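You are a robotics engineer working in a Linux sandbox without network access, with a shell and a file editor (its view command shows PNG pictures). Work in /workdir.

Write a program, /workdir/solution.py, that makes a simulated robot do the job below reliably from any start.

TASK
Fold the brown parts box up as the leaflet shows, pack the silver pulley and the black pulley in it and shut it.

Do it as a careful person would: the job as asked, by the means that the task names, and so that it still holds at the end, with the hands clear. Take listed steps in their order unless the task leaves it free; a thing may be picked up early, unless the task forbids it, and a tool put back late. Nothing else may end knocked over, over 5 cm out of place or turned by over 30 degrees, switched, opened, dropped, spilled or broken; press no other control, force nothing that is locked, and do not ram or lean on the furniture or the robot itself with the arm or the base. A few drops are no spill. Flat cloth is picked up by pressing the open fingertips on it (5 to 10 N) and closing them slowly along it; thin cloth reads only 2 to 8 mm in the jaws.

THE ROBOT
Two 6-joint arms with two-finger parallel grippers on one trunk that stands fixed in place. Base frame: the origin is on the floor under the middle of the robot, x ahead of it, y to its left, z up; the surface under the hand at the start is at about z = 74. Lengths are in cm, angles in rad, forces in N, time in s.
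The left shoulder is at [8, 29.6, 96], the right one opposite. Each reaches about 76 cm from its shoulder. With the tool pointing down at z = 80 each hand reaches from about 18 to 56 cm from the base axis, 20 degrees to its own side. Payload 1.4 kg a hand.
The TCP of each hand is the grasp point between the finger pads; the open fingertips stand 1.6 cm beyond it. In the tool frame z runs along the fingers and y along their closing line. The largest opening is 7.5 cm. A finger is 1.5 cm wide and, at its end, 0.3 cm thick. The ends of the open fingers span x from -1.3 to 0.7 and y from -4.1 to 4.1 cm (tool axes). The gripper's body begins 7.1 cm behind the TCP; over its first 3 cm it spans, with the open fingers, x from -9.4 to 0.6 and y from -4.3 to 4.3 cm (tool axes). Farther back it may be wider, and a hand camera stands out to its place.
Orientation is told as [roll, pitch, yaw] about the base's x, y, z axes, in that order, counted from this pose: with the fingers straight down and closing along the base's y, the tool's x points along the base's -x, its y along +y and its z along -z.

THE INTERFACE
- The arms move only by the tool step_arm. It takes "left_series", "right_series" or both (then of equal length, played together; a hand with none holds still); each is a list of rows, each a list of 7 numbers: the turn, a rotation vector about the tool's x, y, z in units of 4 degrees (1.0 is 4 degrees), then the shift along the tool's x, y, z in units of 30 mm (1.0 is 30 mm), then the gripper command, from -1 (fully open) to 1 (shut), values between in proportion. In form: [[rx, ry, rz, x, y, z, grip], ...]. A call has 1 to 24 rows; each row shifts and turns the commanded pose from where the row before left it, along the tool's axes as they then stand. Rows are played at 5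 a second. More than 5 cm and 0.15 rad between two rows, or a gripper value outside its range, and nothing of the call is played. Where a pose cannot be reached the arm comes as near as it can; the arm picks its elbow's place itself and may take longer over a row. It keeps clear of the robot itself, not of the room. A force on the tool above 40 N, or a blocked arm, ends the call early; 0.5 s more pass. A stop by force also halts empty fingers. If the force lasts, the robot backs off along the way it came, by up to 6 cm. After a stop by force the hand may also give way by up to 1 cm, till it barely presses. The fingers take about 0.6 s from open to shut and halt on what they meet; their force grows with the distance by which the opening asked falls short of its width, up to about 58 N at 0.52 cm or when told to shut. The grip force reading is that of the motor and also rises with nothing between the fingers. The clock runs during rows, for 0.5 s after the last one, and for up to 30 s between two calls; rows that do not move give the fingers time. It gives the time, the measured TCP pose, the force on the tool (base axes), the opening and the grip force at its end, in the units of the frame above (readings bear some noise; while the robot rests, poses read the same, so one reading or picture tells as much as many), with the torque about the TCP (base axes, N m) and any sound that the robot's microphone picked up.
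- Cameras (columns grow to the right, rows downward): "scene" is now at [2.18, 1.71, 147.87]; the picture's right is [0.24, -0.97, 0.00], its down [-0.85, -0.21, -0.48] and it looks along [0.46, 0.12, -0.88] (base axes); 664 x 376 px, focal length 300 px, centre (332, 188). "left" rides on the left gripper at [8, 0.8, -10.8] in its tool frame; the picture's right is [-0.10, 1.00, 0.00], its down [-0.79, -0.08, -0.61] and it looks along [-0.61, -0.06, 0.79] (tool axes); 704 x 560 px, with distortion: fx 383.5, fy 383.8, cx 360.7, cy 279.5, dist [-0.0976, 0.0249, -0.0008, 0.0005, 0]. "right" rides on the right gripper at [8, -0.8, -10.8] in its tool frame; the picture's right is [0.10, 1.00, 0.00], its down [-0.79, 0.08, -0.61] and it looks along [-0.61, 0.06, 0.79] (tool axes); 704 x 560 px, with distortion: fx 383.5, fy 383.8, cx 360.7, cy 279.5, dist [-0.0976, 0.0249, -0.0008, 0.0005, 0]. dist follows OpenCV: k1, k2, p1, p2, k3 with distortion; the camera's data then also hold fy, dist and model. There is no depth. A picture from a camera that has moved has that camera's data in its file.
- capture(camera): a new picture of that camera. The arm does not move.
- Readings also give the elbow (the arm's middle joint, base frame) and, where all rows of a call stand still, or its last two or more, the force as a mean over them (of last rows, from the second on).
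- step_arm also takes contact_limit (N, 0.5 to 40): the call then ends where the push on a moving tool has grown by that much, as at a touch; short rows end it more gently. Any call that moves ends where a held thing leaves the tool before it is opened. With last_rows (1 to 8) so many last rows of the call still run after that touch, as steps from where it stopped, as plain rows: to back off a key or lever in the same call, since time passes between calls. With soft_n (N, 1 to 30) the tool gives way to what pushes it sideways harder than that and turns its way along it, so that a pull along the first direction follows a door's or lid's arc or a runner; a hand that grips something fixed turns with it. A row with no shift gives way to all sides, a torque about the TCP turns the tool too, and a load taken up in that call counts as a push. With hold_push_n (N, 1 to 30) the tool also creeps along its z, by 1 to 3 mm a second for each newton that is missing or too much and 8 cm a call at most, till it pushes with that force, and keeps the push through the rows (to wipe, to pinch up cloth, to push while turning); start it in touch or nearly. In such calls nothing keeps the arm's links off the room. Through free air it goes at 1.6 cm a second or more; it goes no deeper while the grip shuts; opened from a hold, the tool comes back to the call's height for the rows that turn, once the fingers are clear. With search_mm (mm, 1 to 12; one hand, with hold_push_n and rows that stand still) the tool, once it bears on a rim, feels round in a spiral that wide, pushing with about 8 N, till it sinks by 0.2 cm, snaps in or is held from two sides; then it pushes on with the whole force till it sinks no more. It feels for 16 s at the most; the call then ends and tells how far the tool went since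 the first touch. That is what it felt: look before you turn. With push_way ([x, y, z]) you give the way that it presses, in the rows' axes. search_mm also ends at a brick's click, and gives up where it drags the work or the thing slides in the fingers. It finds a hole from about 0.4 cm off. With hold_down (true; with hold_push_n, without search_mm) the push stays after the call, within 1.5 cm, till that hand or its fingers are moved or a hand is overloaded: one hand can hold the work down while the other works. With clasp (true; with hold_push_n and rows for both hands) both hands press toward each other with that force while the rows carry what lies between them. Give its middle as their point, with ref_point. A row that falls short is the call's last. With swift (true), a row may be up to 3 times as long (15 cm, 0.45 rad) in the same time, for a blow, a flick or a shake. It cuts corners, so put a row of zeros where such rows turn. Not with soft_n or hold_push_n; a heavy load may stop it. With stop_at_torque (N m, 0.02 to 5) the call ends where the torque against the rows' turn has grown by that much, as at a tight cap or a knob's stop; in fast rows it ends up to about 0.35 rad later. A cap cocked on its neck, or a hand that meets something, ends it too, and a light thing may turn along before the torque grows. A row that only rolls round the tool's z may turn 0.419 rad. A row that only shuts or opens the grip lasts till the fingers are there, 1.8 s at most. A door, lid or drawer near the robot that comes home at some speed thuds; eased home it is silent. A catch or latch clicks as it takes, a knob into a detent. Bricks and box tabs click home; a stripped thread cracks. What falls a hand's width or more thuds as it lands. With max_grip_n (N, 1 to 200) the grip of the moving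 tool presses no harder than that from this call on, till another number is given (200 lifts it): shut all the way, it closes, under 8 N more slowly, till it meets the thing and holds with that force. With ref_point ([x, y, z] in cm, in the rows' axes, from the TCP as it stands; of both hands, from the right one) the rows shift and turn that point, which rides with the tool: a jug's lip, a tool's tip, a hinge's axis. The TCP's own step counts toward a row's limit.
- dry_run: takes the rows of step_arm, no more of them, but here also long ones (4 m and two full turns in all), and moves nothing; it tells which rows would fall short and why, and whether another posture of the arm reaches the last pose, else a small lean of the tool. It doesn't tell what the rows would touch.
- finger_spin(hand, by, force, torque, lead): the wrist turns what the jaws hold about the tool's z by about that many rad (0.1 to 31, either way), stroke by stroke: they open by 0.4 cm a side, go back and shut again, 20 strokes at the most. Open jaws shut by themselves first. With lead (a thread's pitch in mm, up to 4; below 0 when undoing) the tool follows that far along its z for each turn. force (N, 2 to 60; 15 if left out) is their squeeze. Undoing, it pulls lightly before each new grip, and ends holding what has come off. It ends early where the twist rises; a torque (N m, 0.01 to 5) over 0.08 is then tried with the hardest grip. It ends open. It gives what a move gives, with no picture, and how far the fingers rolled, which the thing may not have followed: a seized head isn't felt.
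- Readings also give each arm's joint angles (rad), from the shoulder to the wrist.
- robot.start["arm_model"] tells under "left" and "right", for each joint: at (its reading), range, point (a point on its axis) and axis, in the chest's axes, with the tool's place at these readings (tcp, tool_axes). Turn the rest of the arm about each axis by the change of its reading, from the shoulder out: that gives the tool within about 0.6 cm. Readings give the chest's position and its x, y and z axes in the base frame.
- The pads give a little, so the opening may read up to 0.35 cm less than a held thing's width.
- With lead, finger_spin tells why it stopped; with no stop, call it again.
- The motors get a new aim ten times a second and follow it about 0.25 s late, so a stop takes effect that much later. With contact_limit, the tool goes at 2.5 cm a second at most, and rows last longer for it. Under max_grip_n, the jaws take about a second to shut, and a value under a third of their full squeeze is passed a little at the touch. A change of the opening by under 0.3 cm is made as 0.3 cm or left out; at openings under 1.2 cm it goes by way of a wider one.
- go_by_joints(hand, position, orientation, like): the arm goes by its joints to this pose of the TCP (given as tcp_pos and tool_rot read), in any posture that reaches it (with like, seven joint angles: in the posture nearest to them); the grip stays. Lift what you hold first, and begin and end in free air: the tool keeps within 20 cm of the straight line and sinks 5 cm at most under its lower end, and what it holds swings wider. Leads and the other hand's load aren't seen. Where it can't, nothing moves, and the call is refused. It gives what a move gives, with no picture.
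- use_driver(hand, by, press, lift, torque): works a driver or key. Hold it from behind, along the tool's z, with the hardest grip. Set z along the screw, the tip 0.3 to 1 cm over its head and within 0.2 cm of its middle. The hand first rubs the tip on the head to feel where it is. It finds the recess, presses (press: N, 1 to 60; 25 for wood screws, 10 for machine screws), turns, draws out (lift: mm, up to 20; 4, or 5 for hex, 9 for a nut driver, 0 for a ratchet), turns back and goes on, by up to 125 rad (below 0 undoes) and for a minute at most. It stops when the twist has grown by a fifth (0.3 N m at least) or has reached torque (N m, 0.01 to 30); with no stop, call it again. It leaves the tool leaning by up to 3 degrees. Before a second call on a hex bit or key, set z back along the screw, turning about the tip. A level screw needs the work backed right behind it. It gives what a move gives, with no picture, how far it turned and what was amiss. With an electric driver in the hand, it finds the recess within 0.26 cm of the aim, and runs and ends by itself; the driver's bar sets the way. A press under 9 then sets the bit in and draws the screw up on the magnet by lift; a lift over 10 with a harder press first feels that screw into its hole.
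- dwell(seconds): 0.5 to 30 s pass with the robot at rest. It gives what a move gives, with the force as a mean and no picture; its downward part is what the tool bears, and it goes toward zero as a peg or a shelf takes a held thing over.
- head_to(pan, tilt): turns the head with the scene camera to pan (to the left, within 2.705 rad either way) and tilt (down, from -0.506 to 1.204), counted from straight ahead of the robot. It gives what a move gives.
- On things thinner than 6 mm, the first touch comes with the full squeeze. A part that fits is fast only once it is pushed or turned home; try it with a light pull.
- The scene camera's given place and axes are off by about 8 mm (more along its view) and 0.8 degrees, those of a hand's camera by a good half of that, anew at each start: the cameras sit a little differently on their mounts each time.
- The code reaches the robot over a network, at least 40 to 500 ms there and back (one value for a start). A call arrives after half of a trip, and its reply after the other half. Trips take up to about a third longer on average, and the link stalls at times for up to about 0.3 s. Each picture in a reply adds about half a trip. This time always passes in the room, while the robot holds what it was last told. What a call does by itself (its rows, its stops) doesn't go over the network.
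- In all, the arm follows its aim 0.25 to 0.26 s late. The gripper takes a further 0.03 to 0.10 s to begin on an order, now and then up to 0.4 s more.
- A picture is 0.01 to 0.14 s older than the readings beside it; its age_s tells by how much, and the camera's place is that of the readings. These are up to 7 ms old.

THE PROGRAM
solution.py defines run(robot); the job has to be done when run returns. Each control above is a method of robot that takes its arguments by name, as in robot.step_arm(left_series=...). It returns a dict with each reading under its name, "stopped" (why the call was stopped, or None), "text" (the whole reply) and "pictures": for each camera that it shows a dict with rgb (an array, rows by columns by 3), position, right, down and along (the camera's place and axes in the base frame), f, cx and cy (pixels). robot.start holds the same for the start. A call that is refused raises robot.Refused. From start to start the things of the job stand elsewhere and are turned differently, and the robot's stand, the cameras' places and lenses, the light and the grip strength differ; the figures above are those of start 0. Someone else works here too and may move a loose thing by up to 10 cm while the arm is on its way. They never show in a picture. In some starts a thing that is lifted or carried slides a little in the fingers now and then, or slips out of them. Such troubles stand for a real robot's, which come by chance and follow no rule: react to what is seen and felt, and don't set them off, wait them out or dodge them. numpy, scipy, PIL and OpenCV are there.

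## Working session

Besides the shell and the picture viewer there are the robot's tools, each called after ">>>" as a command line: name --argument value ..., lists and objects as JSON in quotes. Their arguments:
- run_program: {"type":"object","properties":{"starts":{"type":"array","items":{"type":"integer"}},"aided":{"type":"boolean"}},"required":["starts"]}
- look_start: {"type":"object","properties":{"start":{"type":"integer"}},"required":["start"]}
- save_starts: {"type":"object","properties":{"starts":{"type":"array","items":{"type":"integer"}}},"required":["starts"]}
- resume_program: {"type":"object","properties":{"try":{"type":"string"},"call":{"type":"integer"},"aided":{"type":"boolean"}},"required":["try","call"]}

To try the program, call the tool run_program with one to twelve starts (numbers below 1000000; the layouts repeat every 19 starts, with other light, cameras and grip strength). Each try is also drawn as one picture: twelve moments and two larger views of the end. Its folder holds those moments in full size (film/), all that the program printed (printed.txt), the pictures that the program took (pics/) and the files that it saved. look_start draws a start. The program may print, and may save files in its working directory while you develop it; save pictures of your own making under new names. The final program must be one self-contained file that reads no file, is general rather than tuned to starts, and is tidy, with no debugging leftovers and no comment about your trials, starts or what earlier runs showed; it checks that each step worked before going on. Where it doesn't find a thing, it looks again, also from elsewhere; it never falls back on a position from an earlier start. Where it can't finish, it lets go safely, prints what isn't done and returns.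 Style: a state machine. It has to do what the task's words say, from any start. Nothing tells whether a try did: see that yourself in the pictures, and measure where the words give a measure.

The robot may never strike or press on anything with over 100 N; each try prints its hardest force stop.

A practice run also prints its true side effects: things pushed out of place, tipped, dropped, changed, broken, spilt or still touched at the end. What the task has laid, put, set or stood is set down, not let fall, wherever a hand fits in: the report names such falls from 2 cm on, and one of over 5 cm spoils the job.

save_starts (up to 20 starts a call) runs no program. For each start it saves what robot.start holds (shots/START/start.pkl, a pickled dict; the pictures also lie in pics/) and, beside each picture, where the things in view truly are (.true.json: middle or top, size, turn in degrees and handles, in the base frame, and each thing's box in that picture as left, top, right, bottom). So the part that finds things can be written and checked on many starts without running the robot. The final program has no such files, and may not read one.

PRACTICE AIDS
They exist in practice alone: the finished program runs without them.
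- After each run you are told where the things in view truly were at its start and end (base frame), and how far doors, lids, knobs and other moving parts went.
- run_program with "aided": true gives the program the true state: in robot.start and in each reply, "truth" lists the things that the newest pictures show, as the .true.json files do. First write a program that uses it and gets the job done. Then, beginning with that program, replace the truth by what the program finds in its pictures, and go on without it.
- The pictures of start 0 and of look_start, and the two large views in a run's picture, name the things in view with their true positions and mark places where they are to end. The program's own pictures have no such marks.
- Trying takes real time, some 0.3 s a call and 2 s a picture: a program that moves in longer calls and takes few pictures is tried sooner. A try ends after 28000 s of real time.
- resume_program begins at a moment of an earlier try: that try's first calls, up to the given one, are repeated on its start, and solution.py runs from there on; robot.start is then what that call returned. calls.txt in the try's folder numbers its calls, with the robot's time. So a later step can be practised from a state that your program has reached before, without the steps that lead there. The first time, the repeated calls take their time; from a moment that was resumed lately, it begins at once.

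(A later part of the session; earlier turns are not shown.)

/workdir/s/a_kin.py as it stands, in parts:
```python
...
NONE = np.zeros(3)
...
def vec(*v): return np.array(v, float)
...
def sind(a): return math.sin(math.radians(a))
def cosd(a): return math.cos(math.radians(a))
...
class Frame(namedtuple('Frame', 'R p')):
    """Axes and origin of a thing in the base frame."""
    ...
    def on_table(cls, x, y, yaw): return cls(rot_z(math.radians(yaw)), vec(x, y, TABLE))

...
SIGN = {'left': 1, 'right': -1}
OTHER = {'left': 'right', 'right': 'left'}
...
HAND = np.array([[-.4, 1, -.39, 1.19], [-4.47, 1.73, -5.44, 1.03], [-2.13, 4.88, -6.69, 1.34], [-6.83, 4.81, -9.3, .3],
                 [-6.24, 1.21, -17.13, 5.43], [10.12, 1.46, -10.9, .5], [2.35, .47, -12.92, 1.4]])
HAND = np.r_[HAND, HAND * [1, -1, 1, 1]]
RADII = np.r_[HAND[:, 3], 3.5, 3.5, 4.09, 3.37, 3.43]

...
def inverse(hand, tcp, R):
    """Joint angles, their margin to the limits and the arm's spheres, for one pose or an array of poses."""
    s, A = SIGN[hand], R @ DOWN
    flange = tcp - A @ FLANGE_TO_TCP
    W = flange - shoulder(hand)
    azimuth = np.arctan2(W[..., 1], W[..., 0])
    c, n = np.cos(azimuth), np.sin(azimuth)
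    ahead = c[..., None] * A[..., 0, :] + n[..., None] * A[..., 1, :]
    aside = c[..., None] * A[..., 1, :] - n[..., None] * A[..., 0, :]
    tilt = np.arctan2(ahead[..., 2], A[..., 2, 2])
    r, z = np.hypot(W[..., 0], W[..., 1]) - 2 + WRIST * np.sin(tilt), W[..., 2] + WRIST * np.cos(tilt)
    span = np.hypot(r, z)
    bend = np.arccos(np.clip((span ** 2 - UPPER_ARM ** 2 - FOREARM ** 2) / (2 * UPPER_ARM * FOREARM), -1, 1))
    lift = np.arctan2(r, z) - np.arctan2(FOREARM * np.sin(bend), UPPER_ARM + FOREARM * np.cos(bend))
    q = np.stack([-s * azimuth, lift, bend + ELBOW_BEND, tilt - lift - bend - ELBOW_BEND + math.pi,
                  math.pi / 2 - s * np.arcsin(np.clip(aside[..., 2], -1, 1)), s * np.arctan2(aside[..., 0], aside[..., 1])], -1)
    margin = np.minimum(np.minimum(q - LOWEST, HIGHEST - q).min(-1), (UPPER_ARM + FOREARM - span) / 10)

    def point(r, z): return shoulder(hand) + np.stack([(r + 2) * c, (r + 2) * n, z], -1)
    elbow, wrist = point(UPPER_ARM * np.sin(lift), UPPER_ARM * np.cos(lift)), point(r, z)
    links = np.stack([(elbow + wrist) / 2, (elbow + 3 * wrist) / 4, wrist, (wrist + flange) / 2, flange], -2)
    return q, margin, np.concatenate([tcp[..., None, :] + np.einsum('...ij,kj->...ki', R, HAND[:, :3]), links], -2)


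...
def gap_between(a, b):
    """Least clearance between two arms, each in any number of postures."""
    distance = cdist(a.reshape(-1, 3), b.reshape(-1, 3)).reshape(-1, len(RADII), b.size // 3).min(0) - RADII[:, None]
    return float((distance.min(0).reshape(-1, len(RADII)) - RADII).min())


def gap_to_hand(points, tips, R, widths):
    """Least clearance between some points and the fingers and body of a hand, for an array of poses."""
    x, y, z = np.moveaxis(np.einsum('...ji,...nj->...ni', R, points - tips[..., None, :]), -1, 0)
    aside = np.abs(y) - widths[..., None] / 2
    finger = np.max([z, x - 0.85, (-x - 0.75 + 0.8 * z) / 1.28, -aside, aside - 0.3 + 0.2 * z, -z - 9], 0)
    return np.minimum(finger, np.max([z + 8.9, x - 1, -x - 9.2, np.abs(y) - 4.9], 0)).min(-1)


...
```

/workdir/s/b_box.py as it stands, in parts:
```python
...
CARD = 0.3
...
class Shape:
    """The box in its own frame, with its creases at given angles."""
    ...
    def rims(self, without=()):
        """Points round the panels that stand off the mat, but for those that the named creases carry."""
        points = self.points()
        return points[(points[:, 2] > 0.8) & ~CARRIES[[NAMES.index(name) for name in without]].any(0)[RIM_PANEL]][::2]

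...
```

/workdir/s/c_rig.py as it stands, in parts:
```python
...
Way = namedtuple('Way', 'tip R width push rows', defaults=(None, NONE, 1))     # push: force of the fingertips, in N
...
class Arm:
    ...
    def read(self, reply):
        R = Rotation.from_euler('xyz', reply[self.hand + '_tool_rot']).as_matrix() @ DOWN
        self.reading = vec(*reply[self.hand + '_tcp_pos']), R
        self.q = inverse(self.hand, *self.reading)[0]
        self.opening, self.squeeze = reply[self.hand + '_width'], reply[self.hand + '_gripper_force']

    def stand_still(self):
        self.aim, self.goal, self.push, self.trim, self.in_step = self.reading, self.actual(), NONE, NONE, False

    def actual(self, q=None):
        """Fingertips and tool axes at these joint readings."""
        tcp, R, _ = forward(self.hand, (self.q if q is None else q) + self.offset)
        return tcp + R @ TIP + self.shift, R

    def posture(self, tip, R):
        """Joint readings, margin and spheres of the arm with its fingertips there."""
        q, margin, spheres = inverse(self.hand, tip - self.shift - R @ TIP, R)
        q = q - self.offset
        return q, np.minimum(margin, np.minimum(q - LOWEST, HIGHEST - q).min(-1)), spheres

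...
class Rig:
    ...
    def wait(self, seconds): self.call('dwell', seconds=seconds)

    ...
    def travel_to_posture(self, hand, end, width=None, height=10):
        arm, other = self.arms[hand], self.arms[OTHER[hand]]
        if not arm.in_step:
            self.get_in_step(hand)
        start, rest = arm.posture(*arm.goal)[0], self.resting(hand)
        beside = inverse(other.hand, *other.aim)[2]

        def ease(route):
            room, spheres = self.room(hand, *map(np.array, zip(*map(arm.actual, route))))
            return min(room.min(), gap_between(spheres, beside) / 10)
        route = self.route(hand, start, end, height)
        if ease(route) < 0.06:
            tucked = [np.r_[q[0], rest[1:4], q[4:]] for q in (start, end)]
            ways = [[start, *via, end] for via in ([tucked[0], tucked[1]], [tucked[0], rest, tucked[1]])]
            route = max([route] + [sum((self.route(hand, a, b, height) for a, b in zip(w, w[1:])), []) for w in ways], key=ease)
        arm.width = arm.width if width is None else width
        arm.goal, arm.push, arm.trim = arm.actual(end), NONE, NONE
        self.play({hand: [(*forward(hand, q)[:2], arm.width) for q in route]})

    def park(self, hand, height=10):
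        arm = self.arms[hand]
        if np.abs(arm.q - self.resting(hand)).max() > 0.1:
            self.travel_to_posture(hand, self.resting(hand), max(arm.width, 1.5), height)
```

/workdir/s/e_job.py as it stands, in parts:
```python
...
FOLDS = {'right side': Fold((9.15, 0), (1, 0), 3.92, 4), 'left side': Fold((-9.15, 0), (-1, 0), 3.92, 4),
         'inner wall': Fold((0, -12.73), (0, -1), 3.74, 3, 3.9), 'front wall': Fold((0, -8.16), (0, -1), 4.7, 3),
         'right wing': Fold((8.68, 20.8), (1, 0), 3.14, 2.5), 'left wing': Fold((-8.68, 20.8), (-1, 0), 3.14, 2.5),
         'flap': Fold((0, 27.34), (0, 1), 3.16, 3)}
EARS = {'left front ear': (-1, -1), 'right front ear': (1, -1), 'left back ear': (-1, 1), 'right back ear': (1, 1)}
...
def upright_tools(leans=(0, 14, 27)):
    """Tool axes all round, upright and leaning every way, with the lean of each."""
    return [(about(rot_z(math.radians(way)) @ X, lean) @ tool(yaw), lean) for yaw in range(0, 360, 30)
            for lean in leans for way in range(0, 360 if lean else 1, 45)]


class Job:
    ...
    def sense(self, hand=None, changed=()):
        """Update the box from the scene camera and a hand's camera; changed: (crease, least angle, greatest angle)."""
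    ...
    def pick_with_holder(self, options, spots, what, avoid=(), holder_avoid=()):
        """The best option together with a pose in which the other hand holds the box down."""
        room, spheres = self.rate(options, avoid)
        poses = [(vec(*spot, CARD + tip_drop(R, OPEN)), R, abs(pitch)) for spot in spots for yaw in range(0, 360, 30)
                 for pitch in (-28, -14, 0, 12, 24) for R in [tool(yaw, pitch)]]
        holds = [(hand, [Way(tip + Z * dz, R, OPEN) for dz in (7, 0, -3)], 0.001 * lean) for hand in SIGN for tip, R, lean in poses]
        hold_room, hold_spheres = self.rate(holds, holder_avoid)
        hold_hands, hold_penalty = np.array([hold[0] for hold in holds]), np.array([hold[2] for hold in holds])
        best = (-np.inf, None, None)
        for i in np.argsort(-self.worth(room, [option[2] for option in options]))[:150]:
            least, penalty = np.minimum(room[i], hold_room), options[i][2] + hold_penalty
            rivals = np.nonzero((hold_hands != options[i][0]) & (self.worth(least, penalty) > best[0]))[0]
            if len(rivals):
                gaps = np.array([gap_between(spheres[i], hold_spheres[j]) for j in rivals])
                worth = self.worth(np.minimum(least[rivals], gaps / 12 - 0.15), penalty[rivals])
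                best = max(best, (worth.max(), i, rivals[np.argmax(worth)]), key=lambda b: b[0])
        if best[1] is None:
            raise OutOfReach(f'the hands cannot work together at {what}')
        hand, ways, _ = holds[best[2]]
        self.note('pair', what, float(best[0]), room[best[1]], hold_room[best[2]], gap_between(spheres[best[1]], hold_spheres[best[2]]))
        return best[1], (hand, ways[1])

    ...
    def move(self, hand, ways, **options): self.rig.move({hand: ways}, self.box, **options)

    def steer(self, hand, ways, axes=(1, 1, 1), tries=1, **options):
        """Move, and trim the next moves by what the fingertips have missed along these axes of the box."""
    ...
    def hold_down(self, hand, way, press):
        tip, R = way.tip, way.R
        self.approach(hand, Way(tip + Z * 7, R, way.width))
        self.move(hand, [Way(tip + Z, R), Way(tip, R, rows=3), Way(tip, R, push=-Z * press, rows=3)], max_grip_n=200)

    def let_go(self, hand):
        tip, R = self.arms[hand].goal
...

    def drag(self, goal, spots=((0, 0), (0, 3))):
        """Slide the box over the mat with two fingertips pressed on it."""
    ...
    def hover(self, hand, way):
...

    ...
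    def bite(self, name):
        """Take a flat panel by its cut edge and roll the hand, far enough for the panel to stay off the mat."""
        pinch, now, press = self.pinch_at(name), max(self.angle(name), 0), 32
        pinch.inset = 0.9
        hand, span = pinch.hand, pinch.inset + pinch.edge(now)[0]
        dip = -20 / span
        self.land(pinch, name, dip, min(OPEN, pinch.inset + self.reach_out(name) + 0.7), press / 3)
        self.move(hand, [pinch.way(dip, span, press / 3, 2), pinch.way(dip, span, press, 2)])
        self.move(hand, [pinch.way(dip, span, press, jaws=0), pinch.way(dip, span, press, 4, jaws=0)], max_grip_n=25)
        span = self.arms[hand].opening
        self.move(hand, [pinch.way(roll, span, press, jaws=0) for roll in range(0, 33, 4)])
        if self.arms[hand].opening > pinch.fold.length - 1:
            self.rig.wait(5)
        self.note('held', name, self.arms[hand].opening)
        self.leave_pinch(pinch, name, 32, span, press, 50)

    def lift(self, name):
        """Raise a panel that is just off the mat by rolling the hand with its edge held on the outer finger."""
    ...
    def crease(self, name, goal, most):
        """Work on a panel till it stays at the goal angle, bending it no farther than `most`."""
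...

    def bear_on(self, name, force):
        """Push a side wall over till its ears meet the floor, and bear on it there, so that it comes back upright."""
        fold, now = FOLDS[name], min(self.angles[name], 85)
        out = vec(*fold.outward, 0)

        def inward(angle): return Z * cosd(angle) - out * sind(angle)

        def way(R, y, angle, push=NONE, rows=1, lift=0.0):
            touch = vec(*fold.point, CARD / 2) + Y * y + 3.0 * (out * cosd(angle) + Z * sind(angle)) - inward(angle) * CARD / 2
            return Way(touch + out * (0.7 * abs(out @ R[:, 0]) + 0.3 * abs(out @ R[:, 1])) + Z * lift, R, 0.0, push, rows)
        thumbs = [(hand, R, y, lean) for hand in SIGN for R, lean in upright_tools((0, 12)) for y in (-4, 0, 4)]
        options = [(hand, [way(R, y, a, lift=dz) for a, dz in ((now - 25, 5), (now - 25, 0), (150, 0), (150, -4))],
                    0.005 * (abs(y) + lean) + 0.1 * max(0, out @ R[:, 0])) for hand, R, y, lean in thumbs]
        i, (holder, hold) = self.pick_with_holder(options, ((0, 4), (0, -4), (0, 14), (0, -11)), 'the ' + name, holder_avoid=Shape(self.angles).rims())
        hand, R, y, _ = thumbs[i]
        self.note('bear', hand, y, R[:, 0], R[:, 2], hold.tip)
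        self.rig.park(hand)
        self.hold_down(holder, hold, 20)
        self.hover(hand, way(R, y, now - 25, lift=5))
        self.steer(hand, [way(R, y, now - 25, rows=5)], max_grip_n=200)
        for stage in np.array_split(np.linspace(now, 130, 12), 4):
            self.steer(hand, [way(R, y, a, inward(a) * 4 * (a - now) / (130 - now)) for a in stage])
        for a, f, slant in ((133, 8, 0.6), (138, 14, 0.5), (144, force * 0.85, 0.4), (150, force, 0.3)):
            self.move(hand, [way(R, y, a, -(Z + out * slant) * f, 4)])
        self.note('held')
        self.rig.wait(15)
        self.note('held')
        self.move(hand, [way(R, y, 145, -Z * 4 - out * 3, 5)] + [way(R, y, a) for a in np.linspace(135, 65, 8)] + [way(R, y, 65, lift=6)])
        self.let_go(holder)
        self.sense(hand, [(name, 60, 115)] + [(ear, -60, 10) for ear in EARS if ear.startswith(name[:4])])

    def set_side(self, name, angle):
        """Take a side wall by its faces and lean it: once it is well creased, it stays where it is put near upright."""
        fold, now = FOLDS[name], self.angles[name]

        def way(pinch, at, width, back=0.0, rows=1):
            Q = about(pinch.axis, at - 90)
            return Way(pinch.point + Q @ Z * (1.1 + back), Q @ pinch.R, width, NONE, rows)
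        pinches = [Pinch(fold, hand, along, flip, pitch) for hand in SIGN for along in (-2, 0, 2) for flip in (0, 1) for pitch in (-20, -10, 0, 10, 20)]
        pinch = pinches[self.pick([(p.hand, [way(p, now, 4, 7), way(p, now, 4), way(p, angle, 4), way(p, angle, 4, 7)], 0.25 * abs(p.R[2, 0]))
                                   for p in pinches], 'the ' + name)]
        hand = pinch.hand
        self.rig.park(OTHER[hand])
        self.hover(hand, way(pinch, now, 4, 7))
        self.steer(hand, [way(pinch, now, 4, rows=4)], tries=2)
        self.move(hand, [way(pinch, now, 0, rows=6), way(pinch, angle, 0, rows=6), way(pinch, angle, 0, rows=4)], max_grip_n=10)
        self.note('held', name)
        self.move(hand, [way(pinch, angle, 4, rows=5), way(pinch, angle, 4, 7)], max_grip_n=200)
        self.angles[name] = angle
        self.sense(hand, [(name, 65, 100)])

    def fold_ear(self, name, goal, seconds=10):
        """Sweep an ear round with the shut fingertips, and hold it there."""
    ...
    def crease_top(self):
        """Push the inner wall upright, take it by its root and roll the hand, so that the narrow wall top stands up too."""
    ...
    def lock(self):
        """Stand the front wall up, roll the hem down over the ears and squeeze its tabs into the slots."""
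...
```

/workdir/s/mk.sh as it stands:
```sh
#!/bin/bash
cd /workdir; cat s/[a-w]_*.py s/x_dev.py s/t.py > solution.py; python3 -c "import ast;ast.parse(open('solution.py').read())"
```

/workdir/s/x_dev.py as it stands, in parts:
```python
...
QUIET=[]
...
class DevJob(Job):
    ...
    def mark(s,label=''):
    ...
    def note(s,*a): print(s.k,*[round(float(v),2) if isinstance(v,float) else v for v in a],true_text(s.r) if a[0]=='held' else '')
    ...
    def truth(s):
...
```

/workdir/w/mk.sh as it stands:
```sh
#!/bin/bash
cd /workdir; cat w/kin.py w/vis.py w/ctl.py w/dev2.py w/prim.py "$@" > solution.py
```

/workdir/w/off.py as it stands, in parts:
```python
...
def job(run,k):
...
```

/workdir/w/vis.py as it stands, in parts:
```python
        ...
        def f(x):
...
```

```bash
cd /workdir; python3 - <<'E'
s=open('s/e_job.py').read()
a=s.index("    def bear_on("); b=s.index("    def set_side(")
s=s[:a]+'''    def bear_on(self, name, force):
        """Push a side wall over till its ears meet the floor and bear on it there. After that it stays wherever it is
        put near upright, and it is left leaning out a little, so that its ears clear the floor."""
        fold, now = FOLDS[name], min(self.angles[name], 85)
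        out = vec(*fold.outward, 0)

        def inward(angle): return Z * cosd(angle) - out * sind(angle)

        def way(R, y, angle, push=NONE, rows=1, lift=0.0, face=1):
            touch = vec(*fold.point, CARD / 2) + Y * y + 3.0 * (out * cosd(angle) + Z * sind(angle)) - face * inward(angle) * CARD / 2
            return Way(touch + face * out * (0.7 * abs(out @ R[:, 0]) + 0.3 * abs(out @ R[:, 1])) + Z * lift, R, 0.0, push, rows)
        thumbs = [(hand, R, y, lean) for hand in SIGN for R, lean in upright_tools((0, 12)) for y in (-4, 0, 4)]
        options = [(hand, [way(R, y, a, lift=dz) for a, dz in ((now - 25, 5), (now - 25, 0), (150, 0), (150, -4))],
                    0.005 * (abs(y) + lean) + 0.1 * max(0, out @ R[:, 0])) for hand, R, y, lean in thumbs]
        i, (holder, hold) = self.pick_with_holder(options, ((0, 4), (0, -4), (0, 14), (0, -11)), 'the ' + name, holder_avoid=Shape(self.angles).rims())
        hand, R, y, _ = thumbs[i]
        self.note('bear', hand, y, R[:, 0], R[:, 2], hold.tip)
        self.rig.park(hand)
        self.hold_down(holder, hold, 20)
        self.hover(hand, way(R, y, now - 25, lift=5))
        self.steer(hand, [way(R, y, now - 25, rows=5)], max_grip_n=200)
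        for stage in np.array_split(np.linspace(now, 130, 12), 4):
            self.steer(hand, [way(R, y, a, inward(a) * 4 * (a - now) / (130 - now)) for a in stage])
        self.move(hand, [way(R, y, a, -(Z + out * slant) * f, 4) for a, f, slant in ((133, 8, 0.6), (138, 14, 0.5), (144, force * 0.85, 0.4), (150, force, 0.3))])
        self.rig.wait(15)
        self.note('held')
        self.move(hand, [way(R, y, 145, -Z * 4 - out * 3, 5)] + [way(R, y, a) for a in np.linspace(135, 70, 8)] + [way(R, y, 70, lift=3)])
        inside = way(R, y, 125, face=-1)
        inside = inside._replace(tip=inside.tip - out * max(0, -out @ R[:, 0]))
        self.move(hand, [inside._replace(tip=inside.tip + Z * 3.5), inside._replace(rows=4)])
        for stage in np.array_split(np.linspace(110, 66, 9), 3):
            self.steer(hand, [way(R, y, a, out, face=-1) for a in stage])
        self.note('held')
        self.move(hand, [inside._replace(rows=4), inside._replace(tip=inside.tip + Z * 6)])
        self.let_go(holder)
        self.angles.update({ear: -30 for ear in EARS if ear.startswith(name[:4])})
        self.sense(hand, [(name, 60, 100)] + [(ear, -60, 10) for ear in EARS if ear.startswith(name[:4])])

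'''+s[b:]
s=s.replace('''"""Take a side wall by its faces and lean it: once it is well creased, it stays where it is put near upright."""''','''"""Take a side wall by its faces and set it upright."""''')
s=s.replace("fold, now = FOLDS[name], self.angles[name]\n\n        def way(pinch, at","fold, now = FOLDS[name], 90\n\n        def way(pinch, at")
open('s/e_job.py','w').write(s)
E
cat > s/t.py <<'E'
def run(robot):
    j=DevJob(robot,'071',206); QUIET[:]='FL',
    for a in j.arms.values(): a.stand_still()
    j.truth()
    for name in ('right side','left side'): j.bear_on(name,22); j.mark(name)
    for name in EARS:
        j.verbose=2*(name=='left front ear'); j.fold_ear(name,150); j.mark(name)
        assert j.angles[name]>72
    for name in ('left side','right side'): j.set_side(name,93); j.mark(name)
    QUIET[:]='FL','LBE','RBE'
    j.crease('inner wall',33,100)
    j.crease_top(); j.mark('top')
    j.bite('front wall'); j.mark('bite')
    j.lift('front wall'); j.mark('lift')
E
sh s/mk.sh
```

```text
(no output)
```

>>> resume_program --try "071_start6" --call 206 --aided true

```text
start 6: the program crashed; ended at 666 s after 29 calls; force stops 0; side effects: pk box back is still touched; pk box lid is still touched; picture: runs/096_start6/film.png
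truly, at the start (base frame, cm): brown parts box middle [34.8, 3.3, 74.1], turned -19.0 degrees; silver pulley middle [51.8, -10.0, 75.3], turned 134.0 degrees; brown parts box inside top [34.9, 3.5, 74.3], turned -19.0 degrees; black pulley middle [29.3, -18.9, 75.3], turned 109.0 degrees; brown parts box left back ear middle [27.6, 16.4, 74.1], turned to 0.0 degrees (shut 90.0, open 0.0); brown parts box back wall middle [38.1, 12.9, 74.1], turned to -0.0 degrees (shut 90.0, open 0.0); brown parts box left side middle [24.3, 6.9, 74.1], turned to 0.0 degrees (shut 90.0, open 0.0); brown parts box left lid wing middle [31.7, 25.5, 74.1], turned to 0.0 degrees (shut 90.0, open 0.0); brown parts box lid middle [41.2, 22.0, 74.1], turned to 0.0 degrees (shut 90.0, open 0.0); brown parts box inner wall middle [30.1, -10.5, 74.1], turned to 0.0 degrees (shut 90.0, open 0.0); brown parts box right back ear middle [48.6, 9.3, 74.1], turned to 0.0 degrees (shut 90.0, open 0.0); brown parts box left front ear middle [21.0, -2.8, 74.1], turned to 0.0 degrees (shut 90.0, open 0.0); brown parts box wall top middle [30.8, -8.4, 74.1], turned to 0.0 degrees (shut 90.0, open 0.0); brown parts box front wall middle [31.6, -6.3, 74.1], turned to -0.0 degrees (shut 90.0, open 0.0); brown parts box right side middle [45.3, -0.3, 74.1], turned to 0.0 degrees (shut 90.0, open 0.0); brown parts box right lid wing middle [50.9, 19.0, 74.1], turned to 0.0 degrees (shut 90.0, open 0.0)
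truly, at the end (base frame, cm): brown parts box middle [40.4, 9.2, 74.1], turned -4.0 degrees; brown parts box inside top [40.4, 9.4, 74.3], turned -4.0 degrees; brown parts box back wall middle [41.0, 19.3, 74.1], turned to -0.0 degrees (shut 90.0, open 0.0); brown parts box lid middle [41.6, 28.9, 74.1], turned to 0.0 degrees (shut 90.0, open 0.0); brown parts box left back ear middle [31.6, 19.8, 76.1], turned to -0.0 degrees (shut 90.0, open 0.0); brown parts box right back ear middle [51.9, 18.0, 75.8], turned to -44.2 degrees (shut 90.0, open 0.0); brown parts box right lid wing middle [51.8, 28.5, 74.2], turned to 0.1 degrees (shut 90.0, open 0.0); brown parts box left front ear middle [30.3, -0.4, 76.1], turned to -0.0 degrees (shut 90.0, open 0.0); brown parts box left lid wing middle [31.5, 29.8, 74.2], turned to 0.1 degrees (shut 90.0, open 0.0); brown parts box left side middle [31.0, 9.8, 76.1], turned to 81.5 degrees (shut 90.0, open 0.0); brown parts box lid flap middle [42.0, 36.3, 75.7], turned to 100.3 degrees (shut 90.0, open 0.0); brown parts box front wall middle [39.8, -0.9, 74.2], turned to 0.0 degrees (shut 90.0, open 0.0); brown parts box wall top middle [39.6, -3.2, 74.2], turned to -0.0 degrees (shut 90.0, open 0.0); brown parts box right side middle [49.8, 8.6, 76.1], turned to 82.0 degrees (shut 90.0, open 0.0); brown parts box inner wall middle [39.5, -5.4, 74.2], turned to 0.0 degrees (shut 90.0, open 0.0); brown parts box right front ear middle [50.9, -1.0, 75.8], turned to -44.1 degrees (shut 90.0, open 0.0)
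truly, parts that move: brown parts box left back ear turns from 90 (shut) to 0 (open) degrees: 0 at the start, 0 to 0 on the way, -0 at the end; brown parts box back wall turns from 90 (shut) to 0 (open) degrees: -0 at the start, -0 to -0 on the way, -0 at the end; brown parts box left side turns from 90 (shut) to 0 (open) degrees: 0 at the start, 0 to 81.5 on the way, 81.5 at the end; brown parts box left lid wing turns from 90 (shut) to 0 (open) degrees: 0 at the start, 0 to 0.1 on the way, 0.1 at the end; brown parts box lid turns from 90 (shut) to 0 (open) degrees: 0 at the start, 0 to 0 on the way, 0 at the end; brown parts box inner wall turns from 90 (shut) to 0 (open) degrees: 0 at the start, 0 to 0 on the way, 0 at the end; brown parts box right back ear turns from 90 (shut) to 0 (open) degrees: 0 at the start, -77.3 to 0 on the way, -44.2 at the end; brown parts box left front ear turns from 90 (shut) to 0 (open) degrees: 0 at the start, 0 to 0 on the way, -0 at the end
207 pair the right side 0.19 0.25 0.39 5.64 
207 bear left 4 [-0. -1.  0.] [ 0.  0. -1.] [  0.   -11.     0.45] 
  see 215 left [ 0.01  0.4  -0.29] 295/0.41 358/0.63 BAD FL 96 true 100
222 held LS=82 RS=160 RBE=-77 B(40.4,9.2,74.1,-4.0,0)
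227 held LS=82 RS=82 RBE=-44 B(40.4,9.2,74.1,-4.0,0)
  see 231 left [-0.08  0.46 -0.1 ] 368/0.35 407/0.64 RS=81 RFE=-60 RBE=-41
MARK 231 right side LS=82 RS=82 RBE=-44 B(40.4,9.2,74.2,-4.0,0)
231 pair the left side 0.21 0.29 0.35 4.53 
231 bear right 0 [ 0.5  -0.87  0.  ] [ 0.  0. -1.] [ 0.   14.    0.45] 
   NOTE 235 right hand out of reach, approached as far as the arm can: row 23 (row 23: the arm would meet the other arm; short by 3.0 cm and 0.087 rad)
Traceback (most recent call last):
  File "solution.py", line 1168, in run
    for name in ('right side','left side'): j.bear_on(name,22); j.mark(name)
                                            ~~~~~~~~~^^^^^^^^^
  File "solution.py", line 969, in bear_on
    self.hover(hand, way(R, y, now - 25, lift=5))
    ~~~~~~~~~~^^^^^^^^^^^^^^^^^^^^^^^^^^^^^^^^^^^
  File "solution.py", line 852, in hover
    self.approach(hand, way)
    ~~~~~~~~~~~~~^^^^^^^^^^^
  File "solution.py", line 800, in approach
    self.rig.travel(hand, way.tip, way.R, way.width, self.box, height)
    ~~~~~~~~~~~~~~~^^^^^^^^^^^^^^^^^^^^^^^^^^^^^^^^^^^^^^^^^^^^^^^^^^^
  File "solution.py", line 396, in travel
    self.travel_to_posture(hand, self.arms[hand].posture(frame.out(tip), frame.R @ R)[0], width, height)
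    ~~~~~~~~~~~~~~~~~~~~~~^^^^^^^^^^^^^^^^^^^^^^^^^^^^^^^^^^^^^^^^^^^^^^^^^^^^^^^^^^^^^^^^^^^^^^^^^^^^^^
  File "solution.py", line 415, in travel_to_posture
    self.play({hand: [(*forward(hand, q)[:2], arm.width) for q in route]})
    ~~~~~~~~~^^^^^^^^^^^^^^^^^^^^^^^^^^^^^^^^^^^^^^^^^^^^^^^^^^^^^^^^^^^^^
  File "solution.py", line 353, in play
    raise Setback(f'the move was cut short ({reply["stopped"] or "out of reach"})')
<run_path>.Setback: the move was cut short (out of reach)
```

```bash
cd /workdir; grep -v " see \|pair" runs/096_start6/printed.txt | cut -c1-130 | head -36
```

```text
207 bear left 4 [-0. -1.  0.] [ 0.  0. -1.] [  0.   -11.     0.45] 
222 held LS=82 RS=160 RBE=-77 B(40.4,9.2,74.1,-4.0,0)
227 held LS=82 RS=82 RBE=-44 B(40.4,9.2,74.1,-4.0,0)
MARK 231 right side LS=82 RS=82 RBE=-44 B(40.4,9.2,74.2,-4.0,0)
231 bear right 0 [ 0.5  -0.87  0.  ] [ 0.  0. -1.] [ 0.   14.    0.45] 
   NOTE 235 right hand out of reach, approached as far as the arm can: row 23 (row 23: the arm would meet the other arm; short by 
Traceback (most recent call last):
  File "solution.py", line 1168, in run
    for name in ('right side','left side'): j.bear_on(name,22); j.mark(name)
                                            ~~~~~~~~~^^^^^^^^^
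  File "solution.py", line 969, in bear_on
    self.hover(hand, way(R, y, now - 25, lift=5))
    ~~~~~~~~~~^^^^^^^^^^^^^^^^^^^^^^^^^^^^^^^^^^^
  File "solution.py", line 852, in hover
    self.approach(hand, way)
    ~~~~~~~~~~~~~^^^^^^^^^^^
  File "solution.py", line 800, in approach
    self.rig.travel(hand, way.tip, way.R, way.width, self.box, height)
    ~~~~~~~~~~~~~~~^^^^^^^^^^^^^^^^^^^^^^^^^^^^^^^^^^^^^^^^^^^^^^^^^^^
  File "solution.py", line 396, in travel
    self.travel_to_posture(hand, self.arms[hand].posture(frame.out(tip), frame.R @ R)[0], width, height)
    ~~~~~~~~~~~~~~~~~~~~~~^^^^^^^^^^^^^^^^^^^^^^^^^^^^^^^^^^^^^^^^^^^^^^^^^^^^^^^^^^^^^^^^^^^^^^^^^^^^^^
  File "solution.py", line 415, in travel_to_posture
    self.play({hand: [(*forward(hand, q)[:2], arm.width) for q in route]})
    ~~~~~~~~~^^^^^^^^^^^^^^^^^^^^^^^^^^^^^^^^^^^^^^^^^^^^^^^^^^^^^^^^^^^^^
  File "solution.py", line 353, in play
    raise Setback(f'the move was cut short ({reply["stopped"] or "out of reach"})')
<run_path>.Setback: the move was cut short (out of reach)
```

```bash
cd /workdir; cat > w/e.py <<'E'
exec(open('/workdir/w/off.py').read())
class Stop(Exception): pass
j=job('096',231)
def play(tracks,**o):
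    for h,t in tracks.items():
        a=j.arms[h]; other=inverse(OTHER[h],*j.arms[OTHER[h]].aim)[2]
        g=[]
        for tcp,R,w in t:
            sp=inverse(h,tcp,R)[2]; d=cdist(sp,other)-RADII[:,None]-RADII; i,k=np.unravel_index(d.argmin(),d.shape); g.append('%.1f(%d,%d)'%(d.min(),i,k))
        if h=='right': print(h,len(t),*g[-12:])
        a.aim=t[-1][:2]; a.q=inverse(h,*a.aim)[0]
j.rig.play=play
def stop(*a,**k): raise Stop
j.sense=stop
try: j.bear_on('left side',22)
except Stop: pass
print(HAND[:7]); print(j.arms['left'].aim[1][:,0], j.arms['right'].aim[1][:,0])
E
python3 w/e.py
```

```text
231 pair the left side 0.21 0.29 0.35 4.53 
231 bear right 0 [ 0.5  -0.87  0.  ] [ 0.  0. -1.] [ 0.   14.    0.45] 
right 24 24.8(3,5) 26.7(3,5) 28.6(3,5) 30.5(3,5) 32.5(3,5) 34.5(3,5) 36.1(2,5) 37.6(2,5) 39.0(2,5) 40.4(2,5) 41.7(2,5) 43.1(2,5)
right 25 25.1(3,15) 22.3(4,14) 19.4(4,14) 16.5(4,14) 13.7(4,14) 11.0(4,14) 8.4(11,14) 5.9(11,14) 4.1(11,14) 3.2(11,14) 3.7(11,14) 4.9(11,14)
[[ -0.4    1.    -0.39   1.19]
 [ -4.47   1.73  -5.44   1.03]
 [ -2.13   4.88  -6.69   1.34]
 [ -6.83   4.81  -9.3    0.3 ]
 [ -6.24   1.21 -17.13   5.43]
 [ 10.12   1.46 -10.9    0.5 ]
 [  2.35   0.47 -12.92   1.4 ]]
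[-0.83  0.54  0.13] [ 0.45 -0.89 -0.06]
```

```bash
cd /workdir; python3 - <<'E'
s=open('s/a_kin.py').read()
s=s.replace("RADII = np.r_[HAND[:, 3], 3.5, 3.5, 4.09, 3.37, 3.43]","RADII = np.r_[HAND[:, 3], 5, 4.5, 4, 4, 4, 4.09, 3.37, 3.43]")
s=s.replace("links = np.stack([(elbow + wrist) / 2, (elbow + 3 * wrist) / 4, wrist, (wrist + flange) / 2, flange], -2)","links = np.stack([elbow + t * (wrist - elbow) for t in np.linspace(0, 1, 6)] + [(wrist + flange) / 2, flange], -2)")
s=s.replace('''def gap_to_hand(''','''def room_between(a, b): return gap_between(a, b) / 20 - 0.15


def gap_to_hand(''')
open('s/a_kin.py','w').write(s)
s=open('s/c_rig.py').read()
a=s.index("        def ease(route):"); b=s.index("        arm.width = arm.width if width is None else width")
s=s[:a]+'''        def ease(route):
            room, spheres = self.room(hand, *map(np.array, zip(*map(arm.actual, route))))
            return min(room.min(), room_between(spheres, beside), 0.1) - 0.0002 * len(route)

        def backed_off(q):
            tip, R = arm.actual(q)
            return [arm.posture(tip + offset, R)[0] for offset in (vec(0, 10 * SIGN[hand], 2), vec(-6, 8 * SIGN[hand], 2), vec(7, 8 * SIGN[hand], 2), 6 * Z)]
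        route = self.route(hand, start, end, height)
        if ease(route) < 0.08:
            tucked = [np.r_[q[0], rest[1:4], q[4:]] for q in (start, end)]
            vias = [[q] for q in backed_off(start) + backed_off(end)] + [tucked, [tucked[0], rest, tucked[1]]]
            route = max([route] + [sum((self.route(hand, a, b, height) for a, b in zip([start] + via, via + [end])), []) for via in vias], key=ease)
'''+s[b:]
open('s/c_rig.py','w').write(s)
s=open('s/e_job.py').read()
s=s.replace("gaps = np.array([gap_between(spheres[i], hold_spheres[j]) for j in rivals])","between = [room_between(spheres[i], hold_spheres[j]) for j in rivals]").replace("np.minimum(least[rivals], gaps / 12 - 0.15)","np.minimum(least[rivals], between)")
open('s/e_job.py','w').write(s)
E
python3 w/e.py; cat > s/t.py <<'E'
def run(robot):
    j=DevJob(robot,'096',231); QUIET[:]='FL',
    j.angles['right front ear']=-44
    for name in ('left side',): j.bear_on(name,22); j.mark(name)
    for name in EARS:
        j.verbose=2*(name=='left front ear'); j.fold_ear(name,150); j.mark(name)
        assert j.angles[name]>72
    for name in ('left side','right side'): j.set_side(name,93); j.mark(name)
    QUIET[:]='FL','LBE','RBE'
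    j.crease('inner wall',33,100)
    j.crease_top(); j.mark('top')
    j.bite('front wall'); j.mark('bite')
    j.lift('front wall'); j.mark('lift')
E
sh s/mk.sh
```

```text
231 pair the left side 0.17 0.27 0.45 7.51 
231 bear right -4 [ 0.5  -0.87  0.  ] [ 0.  0. -1.] [ 0.   14.    0.63] 
right 26 25.7(4,5) 27.6(4,5) 29.4(3,5) 31.0(3,5) 32.7(3,5) 34.4(3,5) 36.3(3,5) 37.8(2,5) 39.1(2,5) 40.4(2,5) 41.7(2,5) 43.1(2,5)
right 24 34.2(4,17) 31.5(4,17) 28.8(4,17) 26.0(4,17) 23.3(4,17) 20.7(4,17) 18.3(4,17) 15.9(11,17) 13.5(11,17) 11.6(11,17) 10.3(11,16) 9.6(11,17)
[[ -0.4    1.    -0.39   1.19]
 [ -4.47   1.73  -5.44   1.03]
 [ -2.13   4.88  -6.69   1.34]
 [ -6.83   4.81  -9.3    0.3 ]
 [ -6.24   1.21 -17.13   5.43]
 [ 10.12   1.46 -10.9    0.5 ]
 [  2.35   0.47 -12.92   1.4 ]]
[-0.01  0.92 -0.4 ] [ 0.45 -0.89 -0.06]
```

>>> resume_program --try "096_start6" --call 231 --aided true

```text
start 6: the program crashed; ended at 1124 s after 184 calls; force stops 1, the hardest at 40 N; side effects: pk box roll is still touched; pk box inner is still touched; picture: runs/097_start6/film.png
truly, at the start (base frame, cm): brown parts box middle [34.8, 3.3, 74.1], turned -19.0 degrees; silver pulley middle [51.8, -10.0, 75.3], turned 134.0 degrees; brown parts box inside top [34.9, 3.5, 74.3], turned -19.0 degrees; black pulley middle [29.3, -18.9, 75.3], turned 109.0 degrees; brown parts box left back ear middle [27.6, 16.4, 74.1], turned to 0.0 degrees (shut 90.0, open 0.0); brown parts box back wall middle [38.1, 12.9, 74.1], turned to -0.0 degrees (shut 90.0, open 0.0); brown parts box left side middle [24.3, 6.9, 74.1], turned to 0.0 degrees (shut 90.0, open 0.0); brown parts box left lid wing middle [31.7, 25.5, 74.1], turned to 0.0 degrees (shut 90.0, open 0.0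); brown parts box lid middle [41.2, 22.0, 74.1], turned to 0.0 degrees (shut 90.0, open 0.0); brown parts box inner wall middle [30.1, -10.5, 74.1], turned to 0.0 degrees (shut 90.0, open 0.0); brown parts box right back ear middle [48.6, 9.3, 74.1], turned to 0.0 degrees (shut 90.0, open 0.0); brown parts box left front ear middle [21.0, -2.8, 74.1], turned to 0.0 degrees (shut 90.0, open 0.0); brown parts box wall top middle [30.8, -8.4, 74.1], turned to 0.0 degrees (shut 90.0, open 0.0); brown parts box front wall middle [31.6, -6.3, 74.1], turned to -0.0 degrees (shut 90.0, open 0.0); brown parts box right side middle [45.3, -0.3, 74.1], turned to 0.0 degrees (shut 90.0, open 0.0); brown parts box right lid wing middle [50.9, 19.0, 74.1], turned to 0.0 degrees (shut 90.0, open 0.0)
truly, at the end (base frame, cm): brown parts box middle [41.1, 12.0, 74.2], turned -2.0 degrees; silver pulley middle [51.8, -10.0, 75.3], turned 134.0 degrees; brown parts box inside top [41.1, 12.2, 74.3], turned -2.0 degrees; black pulley middle [29.3, -18.9, 75.3], turned 109.0 degrees; brown parts box inner wall middle [40.6, -0.5, 76.5], turned to 46.6 degrees (shut 90.0, open 0.0); brown parts box front wall middle [40.7, 1.9, 74.1], turned to 0.0 degrees (shut 90.0, open 0.0); brown parts box wall top middle [40.6, -0.3, 74.4], turned to 43.5 degrees (shut 90.0, open 0.0); brown parts box right front ear middle [47.4, 4.0, 76.0], turned to 90.9 degrees (shut 90.0, open 0.0); brown parts box left front ear middle [34.1, 4.5, 76.0], turned to 90.2 degrees (shut 90.0, open 0.0); brown parts box right side middle [50.2, 11.6, 76.1], turned to 92.1 degrees (shut 90.0, open 0.0); brown parts box left side middle [32.0, 12.4, 76.1], turned to 91.8 degrees (shut 90.0, open 0.0); brown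 parts box right back ear middle [48.2, 19.4, 76.0], turned to 93.5 degrees (shut 90.0, open 0.0); brown parts box left back ear middle [34.5, 20.2, 76.0], turned to 87.6 degrees (shut 90.0, open 0.0); brown parts box back wall middle [41.5, 22.1, 74.2], turned to -0.0 degrees (shut 90.0, open 0.0); brown parts box lid middle [41.9, 31.7, 74.1], turned to 0.0 degrees (shut 90.0, open 0.0); leaflet middle [71.7, 10.3, 87.3], turned -97.0 degrees
truly, parts that move: brown parts box left back ear turns from 90 (shut) to 0 (open) degrees: 0 at the start, -76.1 to 148.1 on the way, 87.6 at the end; brown parts box back wall turns from 90 (shut) to 0 (open) degrees: -0 at the start, -0.3 to 1.2 on the way, -0 at the end; brown parts box left side turns from 90 (shut) to 0 (open) degrees: 0 at the start, 0 to 161.5 on the way, 91.8 at the end; brown parts box left lid wing turns from 90 (shut) to 0 (open) degrees: 0 at the start, 0 to 0.1 on the way, 0.1 at the end; brown parts box lid turns from 90 (shut) to 0 (open) degrees: 0 at the start, 0 to 0.4 on the way, 0 at the end; brown parts box inner wall turns from 90 (shut) to 0 (open) degrees: 0 at the start, 0 to 80.8 on the way, 46.6 at the end; brown parts box right back ear turns from 90 (shut) to 0 (open) degrees: 0 at the start, -77.3 to 157.7 on the way, 93.5 at the end; brown parts box left front ear turns from 90 (shut) to 0 (open) degrees: 0 at the start, -75.6 to 152.5 on the way, 90.2 at the end
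0
MARK 380 inner wall LS=92 RS=92 LFE=90 RFE=91 IW=32 B(41.2,11.2,74.2,-2.0,0)
380 pinch inner wall left [ -1.5  -12.73   0.3 ] 0.0 
  see 383 left [ 0.35  0.16 -0.01] 381/0.27 318/0.54 BAD LFE 94 true 90 BAD RFE 97 true 91
386 held inner wall 4.3 0.0 LS=92 RS=92 LFE=90 RFE=91 WT=12 IW=81 B(41.2,11.3,74.2,-2.0,0)
  see 389 left [ 0.26  0.05 -0.03] 346/0.31 359/0.40 IW=41 WT=6 BAD RFE 98 true 91
MARK 389 inner wall LS=92 RS=92 LFE=90 RFE=91 IW=46 B(41.2,11.4,74.2,-2.0,0)
389 pinch inner wall left [ -1.5  -12.73   0.3 ] 0.0 
  see 392 left [ 0.28  0.07 -0.05] 330/0.35 347/0.54 BAD LFE 94 true 90
405 held inner wall 0.44 LS=92 RS=92 LFE=90 RFE=91 WT=73 IW=63 B(41.3,11.1,74.2,-2.0,0)
  see 409 left [0.2  0.02 0.  ] 287/0.30 358/0.45 IW=-7 WT=86 BAD LFE 95 true 90 BAD RFE 96 true 91 BAD WT 86 true 42 BAD IW -7 true 47
MARK 409 top LS=92 RS=92 LFE=90 RFE=91 WT=42 IW=47 B(41.2,11.8,74.2,-2.0,0)
409 pinch front wall left [ 1.5  -8.16  0.3 ] 0.0 
  see 412 left [ 0.16 -0.01  0.04] 375/0.19 434/0.47 BAD RFE 97 true 91 BAD LFE 95 true 90
   NOTE 415 stopped in row 1 (left hand): the force on the tool passed its limit at 40 N (the readings are from after the stop); the commanded pose is now the measured one
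Traceback (most recent call last):
  File "solution.py", line 1182, in run
    j.bite('front wall'); j.mark('bite')
    ~~~~~~^^^^^^^^^^^^^^
  File "solution.py", line 891, in bite
    self.move(hand, [pinch.way(dip, span, press, jaws=0), pinch.way(dip, span, press, 4, jaws=0)], max_grip_n=25)
    ~~~~~~~~~^^^^^^^^^^^^^^^^^^^^^^^^^^^^^^^^^^^^^^^^^^^^^^^^^^^^^^^^^^^^^^^^^^^^^^^^^^^^^^^^^^^^^^^^^^^^^^^^^^^^
  File "solution.py", line 792, in move
    def move(self, hand, ways, **options): self.rig.move({hand: ways}, self.box, **options)
                                           ~~~~~~~~~~~~~^^^^^^^^^^^^^^^^^^^^^^^^^^^^^^^^^^^
  File "solution.py", line 332, in move
    self.play(tracks, **options)
    ~~~~~~~~~^^^^^^^^^^^^^^^^^^^
  File "solution.py", line 356, in play
    raise Setback(f'the move was cut short ({reply["stopped"] or "out of reach"})')
<run_path>.Setback: the move was cut short (stopped in row 1 (left hand): the force on the tool passed its limit at 40 N (the readings are from after the stop); the commanded pose is now the measured one)
```

```bash
cd /workdir; grep -v " see \|pair" runs/097_start6/printed.txt | cut -c1-130 | head -36
```

```text
231 bear right -4 [ 0.5  -0.87  0.  ] [ 0.  0. -1.] [ 0.   14.    0.63] 
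246 held LS=162 LFE=-76 LBE=-76 RBE=-44 B(40.4,9.2,74.1,-3.0,0)
251 held LS=81 LFE=-41 LBE=-42 RBE=-44 B(40.4,9.2,74.2,-3.0,0)
MARK 255 left side LS=81 LFE=-41 LBE=-42 RBE=-44 B(40.4,9.2,74.2,-3.0,0)
255 ear right left [-4.  14.   0.3] [-0.3   0.3  -0.91] [ 0.8  -0.44 -0.41] [1.2, 0.8, 0.5, 0.5] 0 0.35 
  263 r to [-13.73  -7.21   0.3 ] err [0.09 0.02 0.36] [-0.1 -0.2 -0.1] w0.0 g44.4 LS=82 LFE=-41 LBE=-42 RBE=-44 B(40.4,9.2,74.2,-
  264 r to [-12.91  -9.74   0.42] err [0.04 0.77 0.  ] [ 1.3 -0.2  0.4] w0.0 g44.7 LS=82 LFE=-29 LBE=-42 RBE=-44 B(40.4,9.2,74.2,-
  265 r to [-10.54 -10.75   1.21] err [-0.08 -0.07 -0.13] [ 0.6 -0.4  0. ] w0.0 g45.1 LS=89 LFE=8 LBE=-42 RBE=-44 B(40.4,9.2,74.2,
  266 r to [ -7.02 -10.12   2.16] err [-0.91 -0.16 -0.12] [0.5 1.  0.3] w0.0 g44.4 LS=95 LFE=39 LBE=-42 RBE=-44 B(40.5,9.3,74.2,-3
  267 r to [-5.74 -8.    2.65] err [-1.59 -1.74 -0.37] [-2.7  4.2 -0.7] w0.0 g44.4 LS=96 LFE=48 LBE=-42 RBE=-44 FW=-4 B(40.6,9.3,7
  268 r to [-6.7  -5.34  2.  ] err [-0.2  -3.22 -0.  ] [-6.7  3.2 -1.9] w0.0 g44.5 LS=92 LFE=80 LBE=-42 RBE=-44 B(40.7,9.5,74.1,-3
  269 r to [-6.7  -5.34  2.  ] err [ 0.22 -0.85  0.01] [-4.   1.2 -1.3] w0.0 g44.9 LS=93 LFE=148 LBE=-42 RBE=-44 B(40.7,9.6,74.1,-
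270 held left front ear LS=93 LFE=152 LBE=-42 RBE=-44 B(40.7,9.6,74.2,-3.0,0)
MARK 274 left front ear LS=92 LFE=91 LBE=-42 RBE=-44 B(40.7,9.6,74.2,-3.0,0)
274 ear right left [-4.  14.   0.3] [ 0.    0.42 -0.91] [-0.5   0.78  0.37] [0.5, -0.3, -0.8, -0.6] 0 0.09 
289 held right front ear LS=92 RS=83 LFE=91 RFE=154 LBE=-42 B(40.7,9.6,74.2,-3.0,0)
MARK 293 right front ear LS=92 RS=83 LFE=91 RFE=92 LBE=-42 B(40.7,9.6,74.2,-3.0,0)
293 ear left right [  4.  -12.    0.3] [ 0.17 -0.17 -0.97] [-0.01 -0.99  0.17] [0.0, -0.1, -0.3, -0.4] 0.3 0.02 
307 held left back ear LS=90 RS=83 LFE=91 RFE=92 LBE=148 RBE=-44 B(40.7,9.6,74.2,-3.0,0)
MARK 311 left back ear LS=90 RS=83 LFE=91 RFE=92 LBE=88 B(40.7,9.6,74.2,-3.0,0)
311 ear left right [ -4.  -12.    0.3] [-0.   -0.42 -0.91] [-0.87 -0.45  0.21] [0.2, -0.4, -0.6, -0.1] 0 0.06 
325 held right back ear LS=90 RS=88 LFE=91 RFE=92 LBE=88 RBE=158 B(40.7,9.6,74.2,-3.0,0)
MARK 329 right back ear LS=90 RS=88 LFE=91 RFE=92 LBE=88 RBE=94 B(40.7,9.6,74.2,-3.0,0)
337 held left side LS=92 RS=88 LFE=91 RFE=92 LBE=88 B(40.8,9.4,74.2,-3.0,0)
MARK 340 left side LS=92 RS=88 LFE=91 RFE=92 LBE=88 B(40.8,9.4,74.2,-3.0,0)
346 held right side LS=92 RS=92 LFE=91 RFE=92 LBE=88 RBE=94 B(40.9,9.6,74.1,-2.0,0)
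MARK 349 right side LS=92 RS=92 LFE=91 RFE=92 LBE=88 RBE=94 B(40.9,9.6,74.2,-2.0,0)
349 pinch inner wall left [ -1.5  -12.73   0.3 ] 0.0 
357 held inner wall 3.17 LS=92 RS=92 LFE=91 RFE=91 WT=6 IW=30 B(41.0,9.5,74.2,-2.0,0)
MARK 360 inner wall LS=92 RS=92 LFE=91 RFE=91 IW=12 B(41.0,9.7,74.2,-2.0,0)
360 pinch inner wall left [ -1.5  -12.73   0.3 ] 0.0 
367 held inner wall LS=92 RS=92 LFE=90 RFE=91 WT=14 IW=46 B(41.1,10.3,74.2,-2.0,0)
MARK 370 inner wall LS=92 RS=92 LFE=90 RFE=91 IW=23 B(41.1,10.4,74.2,-2.0,0)
370 pinch inner wall left [ -1.5  -12.73   0.3 ] 0.0 
377 held inner wall LS=92 RS=92 LFE=90 RFE=91 WT=11 IW=58 B(41.2,11.1,74.2,-2.0,0)
MARK 380 inner wall LS=92 RS=92 LFE=90 RFE=91 IW=32 B(41.2,11.2,74.2,-2.0,0)
```

```bash
cd /workdir; sed -i 's/pinch, now, press = self.pinch_at(name), max(self.angle(name), 0), 32/pinch, now, press = self.pinch_at(name), max(self.angle(name), 0), 27/' s/e_job.py; cat > s/t.py <<'E'
def run(robot):
    j=DevJob(robot,'097',409); QUIET[:]='FL','LBE','RBE'
    j.bite('front wall'); j.mark('bite')
    j.truth()
    j.lift('front wall'); j.mark('lift')
    j.truth()
    j.drag(Frame.on_table(41,7.5,0)); j.truth(); j.mark('drag')
    j.lock(); j.truth(); j.mark('lock')
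E
sh s/mk.sh
```

```text
(no output)
```

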